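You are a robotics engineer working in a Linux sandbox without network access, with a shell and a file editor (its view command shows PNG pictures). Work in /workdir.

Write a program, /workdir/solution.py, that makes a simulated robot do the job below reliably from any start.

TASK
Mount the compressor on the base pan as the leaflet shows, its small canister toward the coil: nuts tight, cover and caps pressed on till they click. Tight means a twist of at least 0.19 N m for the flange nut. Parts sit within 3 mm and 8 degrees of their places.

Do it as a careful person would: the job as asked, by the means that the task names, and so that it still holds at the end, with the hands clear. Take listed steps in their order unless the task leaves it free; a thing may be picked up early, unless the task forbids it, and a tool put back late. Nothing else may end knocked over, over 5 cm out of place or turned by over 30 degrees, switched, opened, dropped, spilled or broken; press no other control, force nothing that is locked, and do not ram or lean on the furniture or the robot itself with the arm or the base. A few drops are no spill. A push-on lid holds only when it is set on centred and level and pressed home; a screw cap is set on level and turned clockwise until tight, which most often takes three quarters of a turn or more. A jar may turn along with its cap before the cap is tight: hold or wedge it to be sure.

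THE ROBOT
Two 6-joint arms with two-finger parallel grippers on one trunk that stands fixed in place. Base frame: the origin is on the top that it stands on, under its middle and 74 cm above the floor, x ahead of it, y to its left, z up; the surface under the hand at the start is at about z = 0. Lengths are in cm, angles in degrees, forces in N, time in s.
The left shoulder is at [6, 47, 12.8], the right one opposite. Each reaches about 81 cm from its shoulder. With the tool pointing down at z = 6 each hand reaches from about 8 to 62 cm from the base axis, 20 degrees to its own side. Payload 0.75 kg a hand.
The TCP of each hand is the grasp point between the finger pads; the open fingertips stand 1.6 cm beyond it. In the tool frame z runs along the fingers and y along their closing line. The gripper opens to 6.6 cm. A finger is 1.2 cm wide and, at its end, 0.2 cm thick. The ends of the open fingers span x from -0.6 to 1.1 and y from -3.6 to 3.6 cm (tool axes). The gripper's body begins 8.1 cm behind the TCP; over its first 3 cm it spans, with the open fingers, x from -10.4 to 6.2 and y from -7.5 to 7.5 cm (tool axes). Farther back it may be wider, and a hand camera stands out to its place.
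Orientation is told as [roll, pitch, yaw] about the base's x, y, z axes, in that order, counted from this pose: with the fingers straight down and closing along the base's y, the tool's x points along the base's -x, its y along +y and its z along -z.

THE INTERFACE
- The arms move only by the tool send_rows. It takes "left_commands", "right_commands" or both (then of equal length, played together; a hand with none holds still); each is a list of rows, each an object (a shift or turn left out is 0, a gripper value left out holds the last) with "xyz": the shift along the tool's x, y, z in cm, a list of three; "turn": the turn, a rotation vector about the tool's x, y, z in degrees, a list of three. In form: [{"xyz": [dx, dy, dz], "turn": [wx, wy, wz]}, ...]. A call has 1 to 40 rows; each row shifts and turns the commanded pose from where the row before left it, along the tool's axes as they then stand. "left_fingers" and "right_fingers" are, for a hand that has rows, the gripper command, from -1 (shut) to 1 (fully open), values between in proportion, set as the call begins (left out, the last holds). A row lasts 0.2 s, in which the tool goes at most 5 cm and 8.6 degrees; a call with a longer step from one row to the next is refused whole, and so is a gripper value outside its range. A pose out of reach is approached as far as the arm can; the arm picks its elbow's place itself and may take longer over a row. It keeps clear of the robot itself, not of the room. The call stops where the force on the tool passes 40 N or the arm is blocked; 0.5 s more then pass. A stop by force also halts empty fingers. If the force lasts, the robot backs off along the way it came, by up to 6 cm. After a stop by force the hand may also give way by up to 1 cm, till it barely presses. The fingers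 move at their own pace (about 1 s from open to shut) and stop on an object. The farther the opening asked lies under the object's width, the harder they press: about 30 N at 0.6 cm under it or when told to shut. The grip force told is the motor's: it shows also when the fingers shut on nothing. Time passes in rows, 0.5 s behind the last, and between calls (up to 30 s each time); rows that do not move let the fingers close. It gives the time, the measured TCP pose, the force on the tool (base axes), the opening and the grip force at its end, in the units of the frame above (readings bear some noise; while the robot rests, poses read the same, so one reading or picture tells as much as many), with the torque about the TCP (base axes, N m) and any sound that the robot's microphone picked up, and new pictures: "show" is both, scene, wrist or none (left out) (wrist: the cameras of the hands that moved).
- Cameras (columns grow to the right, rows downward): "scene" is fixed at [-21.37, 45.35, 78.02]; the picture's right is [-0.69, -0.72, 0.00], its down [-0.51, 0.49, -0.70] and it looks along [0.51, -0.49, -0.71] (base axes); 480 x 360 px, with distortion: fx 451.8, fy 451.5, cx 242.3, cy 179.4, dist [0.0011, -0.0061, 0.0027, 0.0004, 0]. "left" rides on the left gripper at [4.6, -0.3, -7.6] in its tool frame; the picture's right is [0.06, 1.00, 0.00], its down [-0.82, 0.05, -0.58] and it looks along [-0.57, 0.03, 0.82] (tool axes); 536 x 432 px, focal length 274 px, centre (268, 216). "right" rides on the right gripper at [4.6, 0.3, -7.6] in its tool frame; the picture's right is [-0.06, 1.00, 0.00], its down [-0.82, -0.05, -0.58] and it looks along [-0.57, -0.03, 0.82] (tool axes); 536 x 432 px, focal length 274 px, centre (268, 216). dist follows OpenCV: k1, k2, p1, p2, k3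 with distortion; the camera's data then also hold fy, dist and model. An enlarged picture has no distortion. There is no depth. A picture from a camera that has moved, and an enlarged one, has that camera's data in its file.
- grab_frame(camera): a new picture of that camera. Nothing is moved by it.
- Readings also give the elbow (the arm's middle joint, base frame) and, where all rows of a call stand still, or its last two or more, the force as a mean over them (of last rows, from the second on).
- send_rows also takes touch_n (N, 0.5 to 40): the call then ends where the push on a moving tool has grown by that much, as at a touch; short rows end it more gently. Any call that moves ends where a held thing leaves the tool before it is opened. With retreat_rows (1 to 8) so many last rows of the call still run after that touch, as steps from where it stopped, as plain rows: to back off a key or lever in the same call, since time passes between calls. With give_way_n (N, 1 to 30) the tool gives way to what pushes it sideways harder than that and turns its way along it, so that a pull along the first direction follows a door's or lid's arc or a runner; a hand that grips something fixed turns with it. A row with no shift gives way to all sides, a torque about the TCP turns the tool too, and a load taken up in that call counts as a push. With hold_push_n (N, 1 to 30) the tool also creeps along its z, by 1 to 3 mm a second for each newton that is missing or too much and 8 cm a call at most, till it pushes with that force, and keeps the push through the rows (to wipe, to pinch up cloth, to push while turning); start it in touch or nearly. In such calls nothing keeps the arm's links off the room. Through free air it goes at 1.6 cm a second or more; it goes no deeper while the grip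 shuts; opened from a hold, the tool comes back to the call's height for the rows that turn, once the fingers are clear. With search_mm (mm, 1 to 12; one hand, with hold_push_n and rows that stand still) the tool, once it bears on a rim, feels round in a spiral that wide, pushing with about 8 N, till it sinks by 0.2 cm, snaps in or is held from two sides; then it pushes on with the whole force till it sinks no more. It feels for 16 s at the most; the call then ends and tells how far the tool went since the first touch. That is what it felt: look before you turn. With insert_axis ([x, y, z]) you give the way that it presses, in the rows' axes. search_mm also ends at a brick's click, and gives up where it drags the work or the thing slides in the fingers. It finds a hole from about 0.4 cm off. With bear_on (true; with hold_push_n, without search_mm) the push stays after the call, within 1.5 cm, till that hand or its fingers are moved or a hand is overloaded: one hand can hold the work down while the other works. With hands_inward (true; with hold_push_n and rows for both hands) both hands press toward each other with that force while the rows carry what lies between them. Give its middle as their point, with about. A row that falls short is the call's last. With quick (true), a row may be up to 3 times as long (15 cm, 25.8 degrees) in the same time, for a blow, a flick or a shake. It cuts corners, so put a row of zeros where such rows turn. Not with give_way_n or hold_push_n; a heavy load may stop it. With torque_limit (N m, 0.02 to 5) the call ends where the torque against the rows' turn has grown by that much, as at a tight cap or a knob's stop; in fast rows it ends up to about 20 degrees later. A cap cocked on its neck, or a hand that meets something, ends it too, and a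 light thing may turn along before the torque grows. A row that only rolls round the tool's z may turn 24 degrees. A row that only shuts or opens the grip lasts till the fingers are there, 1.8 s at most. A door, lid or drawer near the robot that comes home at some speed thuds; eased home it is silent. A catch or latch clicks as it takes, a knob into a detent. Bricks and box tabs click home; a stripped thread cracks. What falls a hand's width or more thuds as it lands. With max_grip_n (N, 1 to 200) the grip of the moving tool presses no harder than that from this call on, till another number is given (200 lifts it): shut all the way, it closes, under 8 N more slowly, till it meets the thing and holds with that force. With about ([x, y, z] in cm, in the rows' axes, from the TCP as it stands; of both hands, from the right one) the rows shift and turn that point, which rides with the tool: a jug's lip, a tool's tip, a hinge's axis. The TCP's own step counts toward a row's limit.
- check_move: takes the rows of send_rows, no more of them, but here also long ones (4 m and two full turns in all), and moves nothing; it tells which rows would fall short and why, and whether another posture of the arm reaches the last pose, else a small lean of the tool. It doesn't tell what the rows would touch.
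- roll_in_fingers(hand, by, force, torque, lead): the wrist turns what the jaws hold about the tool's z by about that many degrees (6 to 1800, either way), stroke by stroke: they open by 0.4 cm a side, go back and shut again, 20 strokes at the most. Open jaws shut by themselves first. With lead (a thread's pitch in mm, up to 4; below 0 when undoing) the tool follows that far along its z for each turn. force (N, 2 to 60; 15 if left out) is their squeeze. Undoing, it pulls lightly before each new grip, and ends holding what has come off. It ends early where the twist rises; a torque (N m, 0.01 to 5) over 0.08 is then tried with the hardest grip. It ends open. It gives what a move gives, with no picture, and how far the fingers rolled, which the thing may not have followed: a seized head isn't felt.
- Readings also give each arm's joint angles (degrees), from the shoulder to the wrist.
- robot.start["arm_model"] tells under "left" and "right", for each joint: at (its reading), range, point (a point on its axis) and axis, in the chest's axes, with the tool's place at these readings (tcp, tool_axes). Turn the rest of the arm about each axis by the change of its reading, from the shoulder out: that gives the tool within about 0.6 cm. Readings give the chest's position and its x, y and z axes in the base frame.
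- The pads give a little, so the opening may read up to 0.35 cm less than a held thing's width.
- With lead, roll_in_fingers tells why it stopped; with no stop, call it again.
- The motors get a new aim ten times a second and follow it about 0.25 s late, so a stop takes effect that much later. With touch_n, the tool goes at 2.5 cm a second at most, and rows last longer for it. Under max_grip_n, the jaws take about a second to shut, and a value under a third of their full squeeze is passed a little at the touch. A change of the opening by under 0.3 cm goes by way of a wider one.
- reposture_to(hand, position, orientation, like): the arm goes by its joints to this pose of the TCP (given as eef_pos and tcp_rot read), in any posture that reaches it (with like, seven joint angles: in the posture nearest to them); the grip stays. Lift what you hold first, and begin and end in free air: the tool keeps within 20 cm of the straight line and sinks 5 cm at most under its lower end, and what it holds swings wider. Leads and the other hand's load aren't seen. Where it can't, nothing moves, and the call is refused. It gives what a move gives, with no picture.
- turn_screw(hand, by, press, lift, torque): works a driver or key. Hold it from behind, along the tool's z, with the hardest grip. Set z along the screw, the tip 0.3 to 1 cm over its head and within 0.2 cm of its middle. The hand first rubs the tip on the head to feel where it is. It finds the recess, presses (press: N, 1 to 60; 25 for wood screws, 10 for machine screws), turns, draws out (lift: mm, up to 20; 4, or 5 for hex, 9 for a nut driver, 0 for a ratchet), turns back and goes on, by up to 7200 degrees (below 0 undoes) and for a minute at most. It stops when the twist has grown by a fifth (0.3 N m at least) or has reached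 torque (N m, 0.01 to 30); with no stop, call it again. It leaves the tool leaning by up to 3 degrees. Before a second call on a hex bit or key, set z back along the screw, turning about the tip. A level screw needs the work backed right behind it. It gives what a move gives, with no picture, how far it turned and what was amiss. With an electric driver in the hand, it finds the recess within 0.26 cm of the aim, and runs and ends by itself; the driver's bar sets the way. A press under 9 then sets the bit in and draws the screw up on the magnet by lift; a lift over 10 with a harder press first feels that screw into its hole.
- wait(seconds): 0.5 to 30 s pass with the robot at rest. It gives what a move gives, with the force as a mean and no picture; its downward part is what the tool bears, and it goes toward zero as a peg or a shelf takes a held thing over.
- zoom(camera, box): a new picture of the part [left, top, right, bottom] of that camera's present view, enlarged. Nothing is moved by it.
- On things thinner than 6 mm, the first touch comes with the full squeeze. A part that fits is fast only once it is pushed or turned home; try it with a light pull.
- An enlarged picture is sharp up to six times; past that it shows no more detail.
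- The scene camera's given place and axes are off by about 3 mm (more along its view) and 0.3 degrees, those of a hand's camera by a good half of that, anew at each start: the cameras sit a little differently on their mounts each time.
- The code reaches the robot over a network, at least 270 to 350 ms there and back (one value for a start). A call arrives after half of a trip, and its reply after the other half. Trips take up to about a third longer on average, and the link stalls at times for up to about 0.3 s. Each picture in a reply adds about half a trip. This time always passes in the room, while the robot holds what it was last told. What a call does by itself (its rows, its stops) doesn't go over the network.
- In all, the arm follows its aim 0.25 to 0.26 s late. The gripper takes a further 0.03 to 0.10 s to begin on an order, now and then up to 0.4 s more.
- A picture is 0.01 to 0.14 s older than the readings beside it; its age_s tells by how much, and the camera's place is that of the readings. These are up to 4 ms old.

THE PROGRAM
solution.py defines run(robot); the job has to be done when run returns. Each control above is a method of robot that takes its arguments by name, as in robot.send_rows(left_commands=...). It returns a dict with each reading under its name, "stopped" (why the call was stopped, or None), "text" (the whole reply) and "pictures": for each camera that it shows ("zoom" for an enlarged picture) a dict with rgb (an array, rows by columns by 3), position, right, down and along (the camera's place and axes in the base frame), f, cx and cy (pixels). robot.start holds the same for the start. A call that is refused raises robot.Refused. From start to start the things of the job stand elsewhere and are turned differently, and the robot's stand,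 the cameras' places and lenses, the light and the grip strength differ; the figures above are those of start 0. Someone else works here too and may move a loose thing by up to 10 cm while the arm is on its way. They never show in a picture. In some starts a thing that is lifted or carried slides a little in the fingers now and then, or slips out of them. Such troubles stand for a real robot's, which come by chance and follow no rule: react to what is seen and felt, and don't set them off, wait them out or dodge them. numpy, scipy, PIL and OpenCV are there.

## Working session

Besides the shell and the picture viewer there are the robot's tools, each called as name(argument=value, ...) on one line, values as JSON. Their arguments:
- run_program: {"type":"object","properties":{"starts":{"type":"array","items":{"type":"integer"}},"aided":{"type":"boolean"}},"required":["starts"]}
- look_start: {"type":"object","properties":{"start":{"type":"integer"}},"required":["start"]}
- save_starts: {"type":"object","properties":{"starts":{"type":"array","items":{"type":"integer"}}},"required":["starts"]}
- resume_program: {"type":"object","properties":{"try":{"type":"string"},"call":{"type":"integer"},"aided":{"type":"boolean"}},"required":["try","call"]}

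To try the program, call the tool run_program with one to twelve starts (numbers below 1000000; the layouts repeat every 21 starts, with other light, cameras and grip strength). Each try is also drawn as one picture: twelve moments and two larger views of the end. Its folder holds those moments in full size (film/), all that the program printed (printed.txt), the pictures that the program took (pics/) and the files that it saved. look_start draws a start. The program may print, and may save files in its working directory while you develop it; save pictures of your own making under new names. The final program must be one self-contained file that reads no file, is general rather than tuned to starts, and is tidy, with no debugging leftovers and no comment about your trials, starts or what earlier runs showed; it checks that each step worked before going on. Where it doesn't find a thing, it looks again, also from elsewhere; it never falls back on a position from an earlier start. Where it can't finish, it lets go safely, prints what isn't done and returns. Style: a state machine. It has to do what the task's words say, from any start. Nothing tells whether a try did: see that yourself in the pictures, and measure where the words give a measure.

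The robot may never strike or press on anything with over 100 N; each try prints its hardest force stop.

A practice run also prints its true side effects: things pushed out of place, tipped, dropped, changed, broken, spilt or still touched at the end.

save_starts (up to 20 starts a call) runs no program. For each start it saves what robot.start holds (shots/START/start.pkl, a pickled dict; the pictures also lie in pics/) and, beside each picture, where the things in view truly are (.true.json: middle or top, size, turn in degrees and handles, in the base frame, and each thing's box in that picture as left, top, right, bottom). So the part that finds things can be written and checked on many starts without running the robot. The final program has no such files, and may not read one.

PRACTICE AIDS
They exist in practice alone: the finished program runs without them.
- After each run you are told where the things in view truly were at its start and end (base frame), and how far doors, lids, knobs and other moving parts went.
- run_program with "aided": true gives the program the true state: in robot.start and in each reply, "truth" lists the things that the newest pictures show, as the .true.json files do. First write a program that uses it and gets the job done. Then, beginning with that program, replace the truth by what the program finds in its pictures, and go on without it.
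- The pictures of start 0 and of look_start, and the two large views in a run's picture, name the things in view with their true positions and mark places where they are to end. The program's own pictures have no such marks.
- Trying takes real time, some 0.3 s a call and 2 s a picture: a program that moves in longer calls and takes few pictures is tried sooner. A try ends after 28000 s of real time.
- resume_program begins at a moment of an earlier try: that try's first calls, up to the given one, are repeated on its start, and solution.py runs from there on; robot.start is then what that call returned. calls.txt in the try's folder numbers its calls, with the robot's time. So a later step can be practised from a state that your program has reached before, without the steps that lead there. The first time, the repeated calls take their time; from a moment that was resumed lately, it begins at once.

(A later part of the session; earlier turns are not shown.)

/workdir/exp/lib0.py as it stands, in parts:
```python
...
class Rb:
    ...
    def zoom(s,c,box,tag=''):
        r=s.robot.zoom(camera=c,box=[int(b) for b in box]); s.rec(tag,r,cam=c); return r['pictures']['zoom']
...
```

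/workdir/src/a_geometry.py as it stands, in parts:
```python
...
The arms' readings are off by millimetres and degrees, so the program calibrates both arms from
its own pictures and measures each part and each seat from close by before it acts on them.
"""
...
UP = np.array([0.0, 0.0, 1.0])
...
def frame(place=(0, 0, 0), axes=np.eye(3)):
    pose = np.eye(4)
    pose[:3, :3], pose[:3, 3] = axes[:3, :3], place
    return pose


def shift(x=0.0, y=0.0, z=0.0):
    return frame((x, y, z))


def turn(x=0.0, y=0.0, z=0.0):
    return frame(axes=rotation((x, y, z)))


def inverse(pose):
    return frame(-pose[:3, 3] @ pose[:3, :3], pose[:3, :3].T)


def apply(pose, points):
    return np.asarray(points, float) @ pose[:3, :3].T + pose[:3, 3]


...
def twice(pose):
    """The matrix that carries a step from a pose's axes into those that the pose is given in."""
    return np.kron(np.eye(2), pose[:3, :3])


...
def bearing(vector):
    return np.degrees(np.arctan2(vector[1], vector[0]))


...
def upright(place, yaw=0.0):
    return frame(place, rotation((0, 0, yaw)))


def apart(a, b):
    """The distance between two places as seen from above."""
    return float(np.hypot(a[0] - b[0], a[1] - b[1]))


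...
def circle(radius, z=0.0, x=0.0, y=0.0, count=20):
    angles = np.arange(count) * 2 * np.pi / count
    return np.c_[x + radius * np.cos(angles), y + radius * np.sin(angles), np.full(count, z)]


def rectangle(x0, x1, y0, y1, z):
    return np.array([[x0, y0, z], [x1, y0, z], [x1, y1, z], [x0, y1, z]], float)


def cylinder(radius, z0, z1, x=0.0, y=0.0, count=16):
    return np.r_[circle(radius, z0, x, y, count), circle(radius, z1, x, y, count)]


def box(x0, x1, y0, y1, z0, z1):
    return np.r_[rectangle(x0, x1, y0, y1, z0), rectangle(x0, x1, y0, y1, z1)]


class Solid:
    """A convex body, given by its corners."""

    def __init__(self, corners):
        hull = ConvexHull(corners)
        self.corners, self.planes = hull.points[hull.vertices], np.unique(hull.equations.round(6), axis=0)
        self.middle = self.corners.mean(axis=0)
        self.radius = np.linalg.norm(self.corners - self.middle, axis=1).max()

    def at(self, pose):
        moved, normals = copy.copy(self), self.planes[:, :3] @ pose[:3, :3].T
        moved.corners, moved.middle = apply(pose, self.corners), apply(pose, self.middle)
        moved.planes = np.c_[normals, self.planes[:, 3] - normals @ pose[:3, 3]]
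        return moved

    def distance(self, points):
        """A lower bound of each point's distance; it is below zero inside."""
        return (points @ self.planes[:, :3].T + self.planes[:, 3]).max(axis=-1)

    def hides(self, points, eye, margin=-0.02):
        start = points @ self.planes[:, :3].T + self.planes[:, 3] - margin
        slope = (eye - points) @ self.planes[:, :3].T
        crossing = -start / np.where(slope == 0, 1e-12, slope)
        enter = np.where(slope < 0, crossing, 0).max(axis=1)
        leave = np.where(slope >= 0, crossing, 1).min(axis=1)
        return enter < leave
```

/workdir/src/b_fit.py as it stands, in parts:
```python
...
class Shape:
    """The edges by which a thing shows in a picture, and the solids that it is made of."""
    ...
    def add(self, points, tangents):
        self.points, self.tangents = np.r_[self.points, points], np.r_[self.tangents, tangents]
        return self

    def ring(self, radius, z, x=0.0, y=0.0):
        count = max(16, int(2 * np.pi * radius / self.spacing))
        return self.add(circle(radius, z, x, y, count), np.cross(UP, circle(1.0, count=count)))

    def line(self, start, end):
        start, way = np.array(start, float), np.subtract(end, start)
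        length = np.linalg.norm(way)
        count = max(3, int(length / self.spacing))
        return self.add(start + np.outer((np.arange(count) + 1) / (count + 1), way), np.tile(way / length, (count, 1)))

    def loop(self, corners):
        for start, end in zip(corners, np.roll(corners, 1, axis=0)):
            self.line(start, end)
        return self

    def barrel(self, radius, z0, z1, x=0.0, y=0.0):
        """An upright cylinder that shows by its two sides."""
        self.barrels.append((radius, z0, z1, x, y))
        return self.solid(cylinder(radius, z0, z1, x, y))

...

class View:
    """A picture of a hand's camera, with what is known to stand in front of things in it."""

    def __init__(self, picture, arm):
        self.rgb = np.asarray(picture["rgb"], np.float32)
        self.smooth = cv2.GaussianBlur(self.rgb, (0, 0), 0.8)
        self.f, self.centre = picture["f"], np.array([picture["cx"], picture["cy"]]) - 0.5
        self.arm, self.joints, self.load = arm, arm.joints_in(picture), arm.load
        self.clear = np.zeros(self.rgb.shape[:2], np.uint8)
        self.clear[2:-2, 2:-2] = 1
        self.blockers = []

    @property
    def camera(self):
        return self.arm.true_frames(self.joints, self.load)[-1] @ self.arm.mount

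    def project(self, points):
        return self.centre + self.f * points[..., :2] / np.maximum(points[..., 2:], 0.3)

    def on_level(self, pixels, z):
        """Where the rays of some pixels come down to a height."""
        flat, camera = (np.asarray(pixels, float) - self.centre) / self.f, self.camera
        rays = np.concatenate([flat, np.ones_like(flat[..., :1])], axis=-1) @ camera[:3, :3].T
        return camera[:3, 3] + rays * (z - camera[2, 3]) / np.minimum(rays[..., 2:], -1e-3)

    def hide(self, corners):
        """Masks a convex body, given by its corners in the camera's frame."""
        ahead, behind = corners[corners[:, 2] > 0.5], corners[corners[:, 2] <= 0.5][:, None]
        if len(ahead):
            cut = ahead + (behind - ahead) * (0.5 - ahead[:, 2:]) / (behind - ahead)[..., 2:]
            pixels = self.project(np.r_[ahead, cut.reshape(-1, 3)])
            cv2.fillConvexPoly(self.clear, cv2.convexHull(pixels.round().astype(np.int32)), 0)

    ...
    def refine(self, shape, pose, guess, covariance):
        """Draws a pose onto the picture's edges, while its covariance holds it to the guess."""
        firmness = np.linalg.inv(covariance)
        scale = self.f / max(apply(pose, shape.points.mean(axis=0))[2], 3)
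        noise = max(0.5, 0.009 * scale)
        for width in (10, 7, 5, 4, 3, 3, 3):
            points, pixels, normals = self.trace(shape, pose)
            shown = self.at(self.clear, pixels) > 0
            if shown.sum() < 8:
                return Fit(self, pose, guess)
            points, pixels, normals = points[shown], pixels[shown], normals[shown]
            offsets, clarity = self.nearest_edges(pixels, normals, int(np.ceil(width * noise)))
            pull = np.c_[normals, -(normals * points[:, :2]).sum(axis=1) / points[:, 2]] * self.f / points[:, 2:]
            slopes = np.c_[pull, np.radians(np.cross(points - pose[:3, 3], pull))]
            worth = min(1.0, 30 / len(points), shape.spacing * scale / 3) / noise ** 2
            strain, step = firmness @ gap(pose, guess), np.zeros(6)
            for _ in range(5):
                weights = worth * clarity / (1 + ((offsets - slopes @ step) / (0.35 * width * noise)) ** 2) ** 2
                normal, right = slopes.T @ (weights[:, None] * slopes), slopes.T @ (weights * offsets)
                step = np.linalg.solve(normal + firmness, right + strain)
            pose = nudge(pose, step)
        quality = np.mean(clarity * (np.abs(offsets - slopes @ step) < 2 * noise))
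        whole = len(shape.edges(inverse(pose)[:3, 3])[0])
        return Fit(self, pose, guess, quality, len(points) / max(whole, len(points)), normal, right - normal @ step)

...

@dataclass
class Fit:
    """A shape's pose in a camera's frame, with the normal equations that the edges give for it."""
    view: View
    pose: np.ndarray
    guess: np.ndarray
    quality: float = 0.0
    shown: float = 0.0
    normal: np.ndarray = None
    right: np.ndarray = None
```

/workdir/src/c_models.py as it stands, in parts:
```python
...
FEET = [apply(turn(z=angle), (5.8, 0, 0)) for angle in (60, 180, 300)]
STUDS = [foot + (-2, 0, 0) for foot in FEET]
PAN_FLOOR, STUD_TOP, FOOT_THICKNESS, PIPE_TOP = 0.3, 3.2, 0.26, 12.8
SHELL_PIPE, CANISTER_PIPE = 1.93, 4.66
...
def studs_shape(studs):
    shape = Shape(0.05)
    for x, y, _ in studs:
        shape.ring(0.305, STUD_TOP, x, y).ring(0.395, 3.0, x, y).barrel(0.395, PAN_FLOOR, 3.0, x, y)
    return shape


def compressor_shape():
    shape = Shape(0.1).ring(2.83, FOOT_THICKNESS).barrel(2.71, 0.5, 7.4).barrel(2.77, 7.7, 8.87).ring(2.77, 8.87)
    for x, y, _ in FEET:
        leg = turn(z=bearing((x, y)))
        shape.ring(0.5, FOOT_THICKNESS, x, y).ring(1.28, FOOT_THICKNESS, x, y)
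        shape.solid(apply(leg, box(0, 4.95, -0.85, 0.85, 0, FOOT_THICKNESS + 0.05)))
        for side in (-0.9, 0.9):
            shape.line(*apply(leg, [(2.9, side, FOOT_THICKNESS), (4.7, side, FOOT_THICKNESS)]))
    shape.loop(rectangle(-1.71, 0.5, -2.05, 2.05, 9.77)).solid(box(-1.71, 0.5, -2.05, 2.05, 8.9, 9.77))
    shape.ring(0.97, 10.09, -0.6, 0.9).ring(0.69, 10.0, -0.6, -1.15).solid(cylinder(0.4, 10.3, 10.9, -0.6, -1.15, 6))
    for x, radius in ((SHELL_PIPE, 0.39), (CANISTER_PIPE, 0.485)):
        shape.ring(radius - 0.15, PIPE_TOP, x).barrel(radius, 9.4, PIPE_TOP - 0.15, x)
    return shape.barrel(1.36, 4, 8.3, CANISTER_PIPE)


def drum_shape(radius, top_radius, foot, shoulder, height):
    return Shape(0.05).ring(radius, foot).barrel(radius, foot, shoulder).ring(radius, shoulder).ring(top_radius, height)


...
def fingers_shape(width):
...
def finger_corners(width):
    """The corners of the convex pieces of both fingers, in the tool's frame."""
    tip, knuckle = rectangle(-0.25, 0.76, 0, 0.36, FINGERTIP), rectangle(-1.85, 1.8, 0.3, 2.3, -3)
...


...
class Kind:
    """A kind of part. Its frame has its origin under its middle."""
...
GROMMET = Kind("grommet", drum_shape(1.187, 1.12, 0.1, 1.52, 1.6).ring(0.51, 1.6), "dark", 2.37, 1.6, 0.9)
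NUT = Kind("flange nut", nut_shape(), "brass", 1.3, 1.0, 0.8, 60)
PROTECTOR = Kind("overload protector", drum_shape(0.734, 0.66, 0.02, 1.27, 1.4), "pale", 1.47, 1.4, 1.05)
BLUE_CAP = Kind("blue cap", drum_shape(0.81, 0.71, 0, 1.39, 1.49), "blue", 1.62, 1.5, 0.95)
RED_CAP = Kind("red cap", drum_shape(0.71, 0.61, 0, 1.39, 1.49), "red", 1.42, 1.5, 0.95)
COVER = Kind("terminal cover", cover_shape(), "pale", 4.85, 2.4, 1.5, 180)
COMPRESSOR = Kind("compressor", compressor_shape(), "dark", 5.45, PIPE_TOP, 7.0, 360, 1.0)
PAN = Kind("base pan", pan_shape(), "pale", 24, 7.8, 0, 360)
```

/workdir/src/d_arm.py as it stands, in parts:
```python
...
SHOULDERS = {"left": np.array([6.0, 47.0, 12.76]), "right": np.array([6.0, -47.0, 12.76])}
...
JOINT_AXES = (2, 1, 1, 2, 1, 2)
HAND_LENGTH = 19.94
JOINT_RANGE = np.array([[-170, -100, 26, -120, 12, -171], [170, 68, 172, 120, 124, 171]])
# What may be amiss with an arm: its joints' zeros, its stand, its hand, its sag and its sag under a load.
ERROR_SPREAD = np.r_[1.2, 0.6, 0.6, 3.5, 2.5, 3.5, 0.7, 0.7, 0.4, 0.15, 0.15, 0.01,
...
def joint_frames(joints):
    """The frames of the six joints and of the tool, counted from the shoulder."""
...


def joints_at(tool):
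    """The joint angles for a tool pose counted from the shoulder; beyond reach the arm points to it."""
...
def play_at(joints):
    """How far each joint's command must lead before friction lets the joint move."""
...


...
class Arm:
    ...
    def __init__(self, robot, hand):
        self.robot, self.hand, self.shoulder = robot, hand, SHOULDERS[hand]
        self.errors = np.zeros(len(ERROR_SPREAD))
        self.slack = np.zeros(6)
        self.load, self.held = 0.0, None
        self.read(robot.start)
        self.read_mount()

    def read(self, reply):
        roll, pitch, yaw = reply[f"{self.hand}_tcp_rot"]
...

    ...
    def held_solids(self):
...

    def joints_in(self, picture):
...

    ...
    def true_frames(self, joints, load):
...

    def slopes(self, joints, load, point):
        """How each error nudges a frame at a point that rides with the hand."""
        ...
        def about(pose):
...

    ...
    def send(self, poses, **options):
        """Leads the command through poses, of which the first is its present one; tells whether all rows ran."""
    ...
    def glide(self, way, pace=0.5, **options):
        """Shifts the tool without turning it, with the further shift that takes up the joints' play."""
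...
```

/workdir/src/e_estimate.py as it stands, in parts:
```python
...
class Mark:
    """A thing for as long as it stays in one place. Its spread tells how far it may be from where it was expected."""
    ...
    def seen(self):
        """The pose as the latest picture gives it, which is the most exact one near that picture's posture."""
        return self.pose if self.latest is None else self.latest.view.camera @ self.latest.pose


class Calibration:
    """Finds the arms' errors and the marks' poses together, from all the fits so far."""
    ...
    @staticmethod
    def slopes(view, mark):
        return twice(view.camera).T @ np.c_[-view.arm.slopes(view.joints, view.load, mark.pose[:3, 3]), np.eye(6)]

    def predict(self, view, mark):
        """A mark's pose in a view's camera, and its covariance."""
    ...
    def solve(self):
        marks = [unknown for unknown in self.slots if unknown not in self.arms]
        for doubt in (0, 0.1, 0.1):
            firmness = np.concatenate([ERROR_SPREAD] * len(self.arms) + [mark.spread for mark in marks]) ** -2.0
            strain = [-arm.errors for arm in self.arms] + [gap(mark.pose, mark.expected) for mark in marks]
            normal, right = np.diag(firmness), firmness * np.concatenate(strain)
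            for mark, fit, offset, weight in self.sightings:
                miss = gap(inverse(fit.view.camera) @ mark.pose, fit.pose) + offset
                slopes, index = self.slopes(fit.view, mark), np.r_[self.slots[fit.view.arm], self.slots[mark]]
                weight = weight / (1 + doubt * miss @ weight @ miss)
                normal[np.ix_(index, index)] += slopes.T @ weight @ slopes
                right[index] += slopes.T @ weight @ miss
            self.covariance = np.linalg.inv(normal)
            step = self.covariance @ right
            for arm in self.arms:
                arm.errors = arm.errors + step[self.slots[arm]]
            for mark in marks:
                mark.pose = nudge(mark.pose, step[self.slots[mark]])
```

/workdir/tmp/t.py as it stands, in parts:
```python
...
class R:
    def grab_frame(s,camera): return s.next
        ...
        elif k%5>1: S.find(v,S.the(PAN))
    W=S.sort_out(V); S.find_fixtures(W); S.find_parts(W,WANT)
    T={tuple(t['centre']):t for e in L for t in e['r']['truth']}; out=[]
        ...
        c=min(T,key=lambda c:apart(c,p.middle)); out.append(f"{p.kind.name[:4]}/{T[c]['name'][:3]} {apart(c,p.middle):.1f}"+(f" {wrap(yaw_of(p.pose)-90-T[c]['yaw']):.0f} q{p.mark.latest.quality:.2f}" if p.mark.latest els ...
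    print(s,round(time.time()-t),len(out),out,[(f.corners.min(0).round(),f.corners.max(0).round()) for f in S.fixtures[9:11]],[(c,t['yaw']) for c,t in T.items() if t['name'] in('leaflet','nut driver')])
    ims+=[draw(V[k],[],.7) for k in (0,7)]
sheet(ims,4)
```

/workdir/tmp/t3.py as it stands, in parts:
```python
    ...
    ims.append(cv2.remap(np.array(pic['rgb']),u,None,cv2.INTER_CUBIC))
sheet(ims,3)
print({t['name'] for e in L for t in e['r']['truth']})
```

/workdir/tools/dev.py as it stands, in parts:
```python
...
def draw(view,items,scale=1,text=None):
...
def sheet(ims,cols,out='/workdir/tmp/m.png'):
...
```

View /workdir/tmp/m.png

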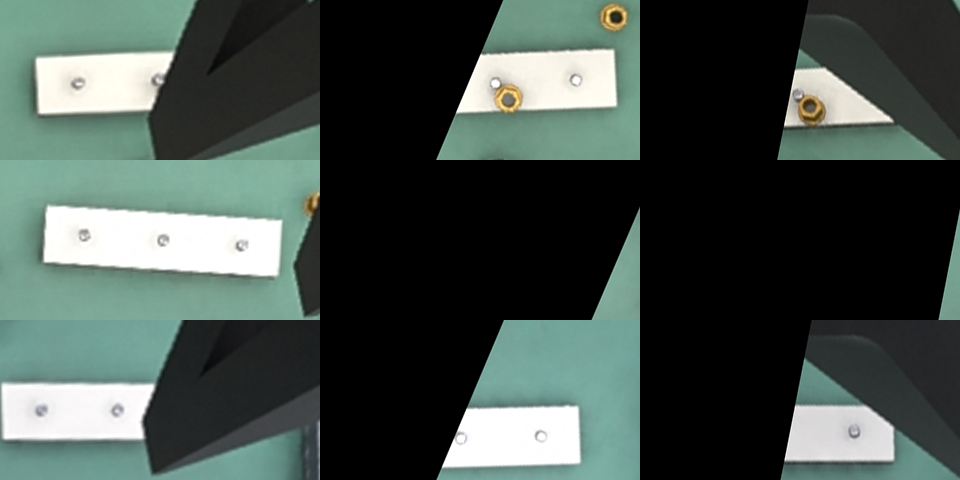

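```bash
cd /workdir && cp -r src old/src2 && python3 - <<'E'
import re
def sub(f,a,b,n=1):
    s=open(f).read(); assert a in s,(f,a); open(f,'w').write(s.replace(a,b) if n==0 else s.replace(a,b,n))
# --- fit: light stance
f='src/b_fit.py'
sub(f,'''class View:
    """A picture of a hand's camera, with what is known to stand in front of things in it."""

    def __init__(self, picture, arm):
''','''@dataclass
class Stance:
    """How an arm stood when its camera took a picture."""
    arm: "Arm"
    joints: np.ndarray
    load: float

    @property
    def camera(self):
        return self.arm.true_frames(self.joints, self.load)[-1] @ self.arm.mount


class View(Stance):
    """A picture of a hand's camera, with what is known to stand in front of things in it."""

    def __init__(self, picture, arm):
        super().__init__(arm, arm.joints_in(picture), arm.load)
        self.stance = Stance(arm, self.joints, self.load)
''')
sub(f,'''        self.arm, self.joints, self.load = arm, arm.joints_in(picture), arm.load
''','')
sub(f,'''        self.blockers = []

    @property
    def camera(self):
        return self.arm.true_frames(self.joints, self.load)[-1] @ self.arm.mount
''','''        self.blockers = []
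''')
sub(f,'Fit(self, ','Fit(self.stance, ',0)
sub(f,'    view: View\n','    stance: Stance\n')
f='src/e_estimate.py'
sub(f,'fit.view','fit.stance',0); sub(f,'latest.view','latest.stance',0)
sub(f,'''    def slopes(view, mark):
        return twice(view.camera).T @ np.c_[-view.arm.slopes(view.joints, view.load, mark.pose[:3, 3]), np.eye(6)]''','''    def slopes(stance, mark):
        return twice(stance.camera).T @ np.c_[-stance.arm.slopes(stance.joints, stance.load, mark.pose[:3, 3]), np.eye(6)]''')
# --- models
f='src/c_models.py'
s=open(f).read()
a=s.index('def compressor_shape'); b=s.index('def drum_shape')
s=s[:a]+'''def crown_shape():
    """The compressor's top: its terminal block and both pipes."""
    shape = Shape(0.1).barrel(2.77, 7.7, 8.87).ring(2.77, 8.87)
    shape.loop(rectangle(-1.71, 0.5, -2.05, 2.05, 9.77)).solid(box(-1.71, 0.5, -2.05, 2.05, 8.9, 9.77))
    shape.ring(0.97, 10.09, -0.6, 0.9).ring(0.69, 10.0, -0.6, -1.15).solid(cylinder(0.4, 10.3, 10.9, -0.6, -1.15, 6))
    for x, radius in ((SHELL_PIPE, 0.39), (CANISTER_PIPE, 0.485)):
        shape.ring(radius - 0.15, PIPE_TOP, x).barrel(radius, 9.4, PIPE_TOP - 0.15, x)
    return shape


def compressor_shape():
    shape = crown_shape().ring(2.83, FOOT_THICKNESS).barrel(2.71, 0.5, 7.4).barrel(1.36, 4, 8.3, CANISTER_PIPE)
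    for x, y, _ in FEET:
        leg = turn(z=bearing((x, y)))
        shape.ring(0.5, FOOT_THICKNESS, x, y).ring(1.28, FOOT_THICKNESS, x, y)
        shape.solid(cylinder(1.28, 0, FOOT_THICKNESS, x, y)).solid(apply(leg, box(0, 4.95, -0.85, 0.85, 0, FOOT_THICKNESS + 0.05)))
        for side in (-0.9, 0.9):
            shape.line(*apply(leg, [(2.9, side, FOOT_THICKNESS), (4.7, side, FOOT_THICKNESS)]))
    return shape


def rack_shape():
    shape = Shape(0.2).loop(rectangle(-1.8, 1.8, -7.5, 7.5, 0.8)).solid(box(-1.8, 1.8, -7.5, 7.5, 0, 0.8))
    for y in (-5, 0, 5):
        shape.solid(cylinder(0.35, 0.8, 1.45, 0, y))
    return shape


'''+s[b:]
s=s.rstrip()+'''
RACK = Kind("nut rack", rack_shape(), "pale", 15, 1.45, 0, 180)


@dataclass(eq=False)
class Seat:
    """Where a part belongs, in its host's frame. It first meets the host at the mouth's height above that."""
    kind: Kind
    host: Kind
    pose: np.ndarray
    mouth: float = 0.0
    landmark: Shape = None


SEATS = [*(Seat(GROMMET, PAN, frame(stud + PAN_FLOOR * UP), 2.9, studs_shape([stud])) for stud in STUDS),
         Seat(COMPRESSOR, PAN, shift(-2, 0, 1.9), 1.3, studs_shape(STUDS)),
         *(Seat(NUT, PAN, frame(stud + 2.16 * UP), 1.04, studs_shape([stud])) for stud in STUDS),
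         Seat(PROTECTOR, COMPRESSOR, shift(-0.6, 0.9, 9.77), 0.32, crown_shape()),
         Seat(COVER, COMPRESSOR, shift(-0.6, 0, 8.87), 0.9, crown_shape()),
         Seat(BLUE_CAP, COMPRESSOR, shift(CANISTER_PIPE, 0, 11.5), 1.3, crown_shape()),
         Seat(RED_CAP, COMPRESSOR, shift(SHELL_PIPE, 0, 11.5), 1.3, crown_shape())]


'''
open(f,'w').write(s)
# --- arm
f='src/d_arm.py'
sub(f,"        self.slack = np.zeros(6)\n        self.load","        self.lead = self.slack = np.zeros(6)\n        self.load")
sub(f,"HAND_LENGTH = 19.94\n","HAND_LENGTH = 19.94\nSTIFFNESS = np.radians([43, 265, 227, 78, 37, 10.4])  # N m for each degree that a joint's command leads\n")
sub(f,'''                self.slack = np.zeros(6)
                return False
        play = play_at(self.joints)
        self.slack = np.clip(joints_at(poses[-1]) - self.joints, -play, play)
        return True
''','''                self.lead = self.slack = np.zeros(6)
                return False
        play, ahead = play_at(self.joints), joints_at(poses[-1]) - self.joints
        self.lead, self.slack = self.lead - self.slack + ahead, np.clip(ahead, -play, play)
        return True
''')
s=open(f).read().rstrip()+'''

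    def settle(self, point, place, within=0.05):
        """Brings a point of the tool's frame to a place; gives how far off it stays."""
        for _ in range(6):
            miss = place - apply(self.tool, point)
            if np.linalg.norm(miss * (1, 1, 0.5)) < within or not self.glide(miss):
                break
        return np.linalg.norm(place - apply(self.tool, point))

    def open(self, width, **options):
        command = joint_frames(self.joints + self.slack)[-1]
        self.send([command] * 3, **{f"{self.hand}_fingers": float(np.clip(width / 3.3 - 1, -1, 1))}, **options)

    def set_lead(self, lead, rows=3):
        commands = self.joints + self.slack + np.linspace(0, lead - self.lead, rows + 1)
        done = self.send([joint_frames(command)[-1] for command in commands])
        self.slack = np.clip(self.lead, -play_at(self.joints), play_at(self.joints))
        return done

    def push(self, point, force):
        """Strains the joints just so that a point of the tool's frame pushes with a force."""
        torques = np.degrees(force @ self.slopes(self.joints, self.load, apply(self.tool, point))[:3, :6]) / 100
        return self.set_lead(torques / STIFFNESS + np.tanh(torques / 0.5) * play_at(self.joints))

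    def relax(self):
        return self.set_lead(np.zeros(6))


'''
open(f,'w').write(s)
E
cat > src/f_scene.py <<'E'
# ---------------------------------------------------------------- what is where

STANDING = (1.0, 1.0, 0.02, 0.2, 0.2)
IN_FINGERS = (0.25, 0.05, 0.25, 1.5, 3.0, 2.0)
GOOD_FIT = 0.5


@dataclass(eq=False)
class Part:
    """A thing on the table. While a hand holds it, its grip is its pose in that tool's frame."""
    kind: Kind
    mark: Mark
    grip: np.ndarray = None
    seat: Seat = None

    @property
    def pose(self):
        return self.mark.seen

    @property
    def middle(self):
        return apply(self.pose, (0, 0, self.kind.height / 2))

    def solids(self):
        pose = self.pose
        return [solid.at(pose) for solid in self.kind.shape.solids]


def on_mat(places):
    return (np.abs(places[..., 0] - 27) < 38) & (np.abs(places[..., 1]) < 64)


TABLE = np.stack(np.meshgrid(np.arange(-10, 65), np.arange(-63, 64), 0.0, indexing="ij"), axis=-1)[:, :, 0]
SPOTS = TABLE.reshape(-1, 3)


def robot_solids():
    """The camera's pole and the feet of both arms."""
    pieces = [cylinder(5.6, 0, 5), cylinder(4.4, 5, 10), cylinder(1.9, 10, 90)]
    for x, y, _ in SHOULDERS.values():
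        pieces += [cylinder(10.5, 0, 1.2, x, y), cylinder(7, 0, 17, x, y), box(x - 21, x, y - 7, y + 7, 0, 9)]
    return [Solid(piece) for piece in pieces]


def colours_of(view):
    """A mask for each colour, with the white balance taken from the green mat."""
    rows, columns = np.mgrid[0:view.rgb.shape[0]:4, 0:view.rgb.shape[1]:4]
    some = view.smooth[::4, ::4]
    mat = on_mat(view.on_level(np.stack([columns, rows], axis=-1), 0)) & (view.clear[::4, ::4] > 0)
    mat &= (some[..., 1] > 1.12 * some[..., 0]) & (some[..., 1] > 0.9 * some[..., 2]) & (some[..., 1] > 60)
    balance = np.median(some[mat], axis=0) if mat.sum() > 100 else (118, 160, 139)
    red, green, blue = np.moveaxis(view.smooth / balance * (0.74, 1, 0.87), -1, 0)
    grey = (red > 0.84 * green) & (red < 1.2 * green) & (blue > 0.74 * green)
    return {"mat": (red < 0.84 * green) & (blue > 0.72 * green) & (blue < 1.05 * green) & (green > 0.38),
            "dark": (grey & (green < 0.64)) | (np.maximum(red, blue) < 0.27),
            "pale": grey & (green > 0.8),
            "red": (red > 1.4 * green) & (blue > 0.72 * green),
            "brass": (red > green) & (blue < 0.68 * green),
            "blue": (blue > 1.2 * green) & (blue > 1.5 * red) & (blue > 0.3)}


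def patches(view, colours, kind):
    """The places of the patches that have a kind's colour and size, each with a merit."""
    labels, _ = ndimage.label(ndimage.binary_closing(colours[kind.colour]) & (view.clear > 0))
    found = []
    for number, window in enumerate(ndimage.find_objects(labels), 1):
        window = tuple(slice(max(0, side.start - 7), side.stop + 7) for side in window)
        patch = labels[window] == number
        place = view.on_level(np.argwhere(patch).mean(axis=0)[::-1] + (window[1].start, window[0].start), 0.7 * kind.height)
        ray = apply(inverse(view.camera), place)
        size = patch.sum() * ray[2] ** 3 / np.linalg.norm(ray) / view.f ** 2 / (kind.width * kind.height)
        if patch.sum() < 8 or not 0.4 < size < 2.6 or not on_mat(place):
            continue
        distance = ndimage.distance_transform_edt(~patch)
        ground = colours["mat"] if kind.colour == "pale" else colours["mat"] | colours["pale"]
        alone = (ground[window] & (view.clear[window] > 0))[(distance > 4) & (distance < 7)].mean()
        if alone > (0.6 if kind.colour in ("pale", "dark") else 0.3):
            found.append((alone ** 3 * min(size, 1) * min(1, 40 / np.linalg.norm(ray)) ** 2, place * (1, 1, 0)))
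    return found


def share_of(views, colour, points):
    """For each row of points, the share of its clear sights in which it has a colour."""
    hits = sights = 0
    for view, colours in views:
        placed = apply(inverse(view.camera), points)
        pixels = view.project(placed)
        clear = (view.at(view.clear, pixels) > 0) & (placed[..., 2] > 3)
        hits, sights = hits + (clear & view.at(colours[colour], pixels)).mean(axis=-1), sights + clear.mean(axis=-1)
    return hits / (sights + 0.3)


def find_column(views, colour, heights, radius):
    """Where something of a colour stands that fills a column, if anywhere."""
    shares = share_of(views, colour, SPOTS[:, None] + np.concatenate([circle(radius, z, count=5) for z in heights]))
    near = np.linalg.norm(SPOTS - SPOTS[shares.argmax()], axis=1) < 4
    return SPOTS[near & (shares > 0.9 * shares.max())].mean(axis=0) if shares.max() > 0.4 else None


def find_oblong(views, depth, width, yaws):
    """The pose of a pale oblong that has the mat before it and at its ends, if there is one."""
    paleness = share_of(views, "pale", TABLE[:, :, None]) - share_of(views, "mat", TABLE[:, :, None])
    offsets = np.moveaxis(np.mgrid[-27:28, -27:28, 0:1], 0, -1)[:, :, 0]
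    found = [(0.35, None)]
    for yaw in yaws:
        x, y, _ = np.moveaxis(apply(turn(z=-yaw), offsets), -1, 0)
        level, abreast = np.abs(x) < depth / 2, np.abs(y) < width / 2
        zones = level & abreast, level & (np.abs(np.abs(y) - width / 2 - 2) < 2), abreast & (np.abs(x + depth / 2 + 1.5) < 1.5)
        kernel = sum(weight * zone / zone.sum() for weight, zone in zip((0.5, -0.25, -0.25), zones))
        scores = cv2.filter2D(paleness, -1, kernel, borderType=cv2.BORDER_CONSTANT)
        found.append((scores.max(), upright(SPOTS[scores.argmax()], yaw)))
    return max(found, key=lambda match: match[0])[1]


def mask(views, solids, margin):
    for (view, _), solid in itertools.product(views, solids):
        view.hide(apply(inverse(view.camera), swollen(solid.corners, margin)))


class Scene:
    """What is known of the things on the table, and the looking that keeps it true."""

    def __init__(self, robot, arms):
        self.robot, self.calibration = robot, Calibration(arms)
        self.fixtures, self.parts, self.mirages = robot_solids(), [], []
        self.bare = np.zeros((0, 3))

    def the(self, kind):
        return next((part for part in self.parts if part.kind is kind), None)

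    def loose(self, kind):
        return [part for part in self.parts if part.kind is kind and part.seat is None]

    def where(self, seat):
        return self.the(seat.host).pose @ seat.pose if seat.host else seat.pose

    def solids(self, *without):
        standing = [part for part in self.parts if part.grip is None and part not in without]
        return self.fixtures + [solid for part in standing for solid in part.solids()]

    def floor_at(self, place):
        """The height of the mat, the pan's floor or the rack at a place."""
        floors = [part.solids()[0] for part in self.parts if part.kind in (PAN, RACK)]
        return max([0.0] + [2 * floor.middle[2] for floor in floors if floor.distance(np.r_[place[:2], floor.middle[2]]) < 0])

    def enter(self, kind, pose):
        pose = shift(z=self.floor_at(pose[:3, 3])) @ pose
        self.parts.append(Part(kind, Mark(pose, STANDING + (8 if kind.period else 0.01,))))
        return self.parts[-1]

    def view(self, arm, about=None, margin=0.0):
        """A new picture; it is enlarged around points in the camera's frame, if there are any."""
        picture, size = arm.picture, np.array(arm.picture["rgb"].shape[1::-1])
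        if about is None:
            picture = self.robot.grab_frame(camera=arm.hand)["pictures"][arm.hand]
        else:
            pixels = (picture["cx"], picture["cy"]) + picture["f"] * about[:, :2] / np.maximum(about[:, 2:], 1)
            rim = margin * picture["f"] / np.maximum(about[:, 2:], 5)
            low, high = (pixels - rim).min(axis=0).clip(0, size), (pixels + rim).max(axis=0).clip(0, size)
            span = np.ceil(np.clip(((high - low) / size).max(), 1 / 6, 1) * size)
            corner = np.clip((low + high - span) // 2, 0, size - span)
            picture = self.robot.zoom(camera=arm.hand, box=[int(v) for v in (*corner, *corner + span)])["pictures"]["zoom"]
        view = View(picture, arm)
        for corners in finger_corners(arm.width):
            view.hide(apply(inverse(arm.mount), swollen(corners, 0.05)))
        return view

    def find_fingers(self, arm):
        """Finds the camera's true place on the hand from where the fingertips show."""
        covariance = np.diag([0.15, 0.15, 0.3, 0.2, 0.2, 0.2]) ** 2
        fit = View(arm.picture, arm).fit(fingers_shape(arm.width), [inverse(arm.told_mount)], covariance)
        if fit.quality > 0.7:
            arm.mount = inverse(fit.pose)
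        return fit.quality > 0.7

    def find_held(self, arm, slide=1.0):
        """Measures how the fingers hold a part, if they do."""
        guess, axes = inverse(arm.mount) @ arm.held.grip, twice(arm.mount).T
        view = self.view(arm, apply(guess, arm.held.kind.shape.points), 0.7)
        fit = view.fit(arm.held.kind.shape, [guess], axes @ np.diag(IN_FINGERS) ** 2 @ axes.T * slide ** 2)
        if fit.quality < GOOD_FIT or fit.shown < 0.25:
            return False
        arm.held.grip = arm.mount @ fit.pose
        return True

    def find(self, view, part, shape=None, least=GOOD_FIT):
        """Fits a part to a picture near where it should be, and learns from that."""
        mark, into_camera = part.mark, inverse(view.camera)
        guess, covariance = self.calibration.predict(view, mark)
        unturned = mark.latest is None and part.kind.period and mark.spread[5] >= 8
        guesses = [guess @ turn(z=yaw) for yaw in np.arange(0, part.kind.period, 15)] if unturned else [guess]
        view.blockers = [solid.at(into_camera) for solid in self.solids(part)]
        view.blockers += [solid.at(inverse(view.arm.mount) @ view.arm.held.grip) for solid in view.arm.held_solids()]
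        fit = view.fit(shape or part.kind.shape, guesses, covariance, 4 if mark.latest else 8)
        if fit.quality < least or fit.shown < 0.25:
            return False
        if unturned:
            mark.pose = mark.expected = view.camera @ fit.guess
        self.calibration.add(mark, fit)
        return True

    def look(self, arm, part, shape=None, least=GOOD_FIT):
        points = apply(inverse(arm.tool @ arm.mount) @ part.pose, (shape or part.kind.shape).points)
        return self.find(self.view(arm, points, 0.8 if part.mark.latest else 2.5), part, shape, least)

    def find_pan(self, view):
        """Finds the pan by its blue coil."""
        labels, count = ndimage.label(ndimage.binary_closing(colours_of(view)["blue"] & (view.clear > 0), iterations=2))
        if count:
            coil = view.on_level(np.argwhere(labels == np.bincount(labels.ravel())[1:].argmax() + 1)[:, ::-1], 4.5)
            for yaw in sorted(range(-180, 180, 10), key=abs):
                pan = Part(PAN, Mark(upright(coil.mean(axis=0) * (1, 1, 0), yaw) @ shift(-8), (2.5, 2.5, 0.01, 0.05, 0.05, 2)))
                if self.find(view, pan):
                    self.parts.append(pan)
                    break

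    def confirm(self, views, kind, pose):
        """Enters a large thing, if it fits the pictures that show it best."""
        part = self.enter(kind, pose)
        points = apply(pose, kind.shape.solids[0].corners)
        for view, _ in sorted(views, key=lambda pair: -share_of([pair], kind.colour, (points + points.mean(axis=0)) / 2))[:3]:
            self.find(view, part, least=0.45)
        mask(views, part.solids(), 0.7) if kind is COMPRESSOR else None

    def find_fixtures(self, views):
        """Notes the leaflet, the nut driver and the rack, to keep clear of them, and where the mat is bare."""
        found = []
        leaflet = find_oblong(views, 8, 42, range(-45, 46, 3))
        if leaflet is not None:
            found.append(Solid(np.r_[rectangle(-4.5, 15, -22, 22, 0), rectangle(13, 15, -22, 22, 27)]).at(leaflet))
        driver = find_column(views, "brass", (12, 13.5, 15, 16.5), 0.7)
        if driver is not None:
            found += [Solid(cylinder(3.4, 0, 1, *driver[:2])), Solid(cylinder(2.0, 0, 18.3, *driver[:2]))]
        self.fixtures += found
        self.bare = SPOTS[share_of(views, "mat", SPOTS[:, None]) > 0.5]
        mask(views, found, 0.3)
        rack = find_oblong(views, 3.6, 15, range(-90, 90, 10))
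        if rack is not None:
            self.confirm(views, RACK, rack)

    def is_taken(self, kind, place):
        """Whether a patch at a place is accounted for."""
        if any(kind is other and apart(place, mirage) < 2 for other, mirage in self.mirages):
            return True
        alike = ("dark", "pale") if kind.colour in ("dark", "pale") else (kind.colour,)
        return any(apart(place, part.middle) < (7.5 if part.kind is COMPRESSOR else part.kind.width / 2 + 1.2)
                   for part in self.parts if part.kind.colour in alike and part.kind.hold)

    def find_parts(self, views):
        """Enters the job's parts, as far as they are missing and the pictures show them."""
        if not self.the(COMPRESSOR):
            place = find_column(views, "dark", (1.5, 3, 4.5, 6), 1.9)
            if place is not None:
                self.confirm(views, COMPRESSOR, frame(place))
        for kind in (COVER, GROMMET, NUT, PROTECTOR, BLUE_CAP, RED_CAP):
            found = [patch for view, colours in views for patch in patches(view, colours, kind)]
            while sum(part.kind is kind for part in self.parts) < sum(seat.kind is kind for seat in SEATS):
                found = [patch for patch in found if not self.is_taken(kind, patch[1])]
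                if not found:
                    break
                groups = [[patch for patch in found if apart(patch[1], place) < 1.8] for _, place in found]
                merits, places = zip(*max(groups, key=lambda group: sum(merit for merit, _ in group)))
                self.enter(kind, frame(np.average(places, axis=0, weights=merits)))

    def sort_out(self, views):
        """Pairs each picture with its colours and masks the large things that are known in it."""
        views = [(view, colours_of(view)) for view in views]
        mask(views, self.solids(*[part for part in self.parts if part.kind.height < 3]), 0.3)
        return views


E
python3 - <<'E'
f='/workdir/src/a_geometry.py'
s=open(f).read()
s=s.replace('''class Solid:''','''def swollen(corners, margin):
    return (corners[:, None] + box(*(-margin, margin) * 3)).reshape(-1, 3)


def skin(corners, spacing):
    """Points all over the surface of a convex body."""
    count = int(2 * np.ptp(corners, axis=0).max() / spacing) + 1
    shares = np.array([(i, j, count - i - j) for i in range(count + 1) for j in range(count + 1 - i)]) / count
    points = (shares @ corners[ConvexHull(corners).simplices]).reshape(-1, 3)
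    return np.r_[corners, points[np.unique(np.rint(points / spacing), axis=0, return_index=True)[1]]]


class Solid:''',1)
open(f,'w').write(s)
E
sed -i 's/S.find_parts(W,WANT)/S.find_parts(W)/' tmp/t.py && python3 - <<'E'
s=open('/workdir/tmp/t.py').read()
s=s.replace("[(f.corners.min(0).round(),f.corners.max(0).round()) for f in S.fixtures[9:11]]","[(f.corners[f.corners[:,2]<.1].mean(0).round(1)) for f in S.fixtures[9:11]],S.the(RACK).pose[:3,3]")
open('/workdir/tmp/t.py','w').write(s)
E
python3 tmp/t.py
```

```text
3 8 13 ['base/bas 0.3 0 q0.64', 'nut /rub 11.1 82 q1.00', 'comp/com 0.3 1 q0.82', 'term/ter 0.3', 'grom/rub 0.3', 'grom/rub 0.4', 'grom/rub 0.6', 'flan/fla 0.5', 'flan/fla 0.5', 'flan/fla 0.3', 'over/ove 0.2', 'blue/blu 0.1', 'red /red 0.2'] [array([59.2,  0. ,  0. ]), array([ 33.5, -38.5,   0. ])] [ 24.276 -24.688   0.114] [((33.0, -39.0, 9.3), -90.0), ((59.2, -7.1, 13.3), -89.0)]
5 7 13 ['base/bas 0.2 -0 q0.64', 'nut /fla 1.2 -137 q0.99', 'comp/com 0.6 1 q0.80', 'term/ter 0.2', 'grom/rub 0.3', 'grom/rub 0.5', 'grom/rub 0.4', 'flan/fla 0.1', 'flan/fla 0.4', 'flan/fla 0.5', 'over/ove 0.0', 'blue/blu 0.3', 'red /red 0.3'] [array([57.1,  8.9,  0. ]), array([ 32.7, -38.7,   0. ])] [ 23.831 -24.588   0.009] [((33.0, -39.0, 9.3), -90.0), ((58.2, 8.8, 13.3), -101.0)]
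6 7 13 ['base/bas 0.6 0 q0.79', 'nut /fla 11.0 -177 q1.00', 'comp/com 0.5 0 q0.60', 'term/ter 0.5', 'grom/rub 0.5', 'grom/rub 0.5', 'grom/rub 0.8', 'flan/fla 0.7', 'flan/fla 0.6', 'flan/fla 0.5', 'over/ove 0.9', 'blue/blu 1.0', 'red /red 0.6'] [array([ 64.2, -10. ,   0. ]), array([ 33. , -49.5,   0. ])] [ 23.834 -35.617  -0.034] [((33.0, -49.0, 9.3), -90.0), ((66.1, -10.1, 13.3), -88.0)]
9 7 13 ['base/bas 0.2 0 q0.59', 'nut /rub 5.3 -102 q1.00', 'comp/com 0.2 0 q0.68', 'term/ter 0.6', 'grom/rub 0.4', 'grom/rub 0.3', 'grom/rub 0.5', 'flan/fla 0.4', 'flan/fla 0.4', 'flan/fla 0.4', 'over/ove 0.1', 'blue/blu 0.0', 'red /red 0.2'] [array([61.2,  7. ,  0. ]), array([ 33.5, -28.5,   0. ])] [ 24.172 -14.823  -0.024] [((33.0, -29.0, 9.3), -90.0), ((63.1, 0.7, 13.3), -82.0)]
14 7 13 ['base/bas 0.4 -0 q0.62', 'nut /rub 7.7 115 q1.00', 'comp/com 0.4 -1 q0.66', 'term/ter 0.3', 'grom/rub 0.3', 'grom/rub 0.3', 'grom/rub 0.3', 'flan/fla 0.4', 'flan/fla 0.3', 'flan/fla 0.3', 'over/ove 0.2', 'blue/blu 0.4', 'red /red 0.2'] [array([50.2, -5. ,  0. ]), array([ 23.3, -44.3,   0. ])] [ 13.851 -30.247  -0.012] [((23.1, -44.0, 9.3), -79.0), ((51.3, -4.9, 13.3), -90.0)]
17 6 13 ['base/bas 0.4 -0 q0.56', 'nut /rub 12.5 -22 q1.00', 'comp/com 0.9 1 q0.78', 'term/ter 0.4', 'grom/rub 0.5', 'grom/rub 0.4', 'grom/rub 0.4', 'flan/fla 0.5', 'flan/fla 0.5', 'flan/fla 0.6', 'over/ove 0.4', 'blue/blu 0.3', 'red /red 0.4'] [array([60.2, -2. ,  0. ]), array([ 33.3, -38.7,   0. ])] [ 24.526 -24.791  -0.029] [((33.0, -39.0, 9.3), -90.0), ((60.2, -3.4, 13.3), -93.0)]
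```

```bash
cd /workdir && python3 - <<'E'
s=open('/workdir/tmp/t.py').read()
s=s.replace("W=S.sort_out(V);","W=S.sort_out(V); ims.append(cv2.resize((np.stack([share_of(W,'pale',TABLE[:,:,None]),share_of(W,'mat',TABLE[:,:,None]),share_of(W,'dark',TABLE[:,:,None])],-1)*255).astype(np.uint8)[::-1,::-1],None,fx=4,fy=4,interpolation=0));").replace("    ims+=[draw(V[k],[],.7) for k in (0,7)]\n","").replace("sheet(ims,4)","sheet(ims,3)")
open('/workdir/tmp/t4.py','w').write(s)
E
python3 tmp/t4.py >/dev/null
```

```text
(no output)
```

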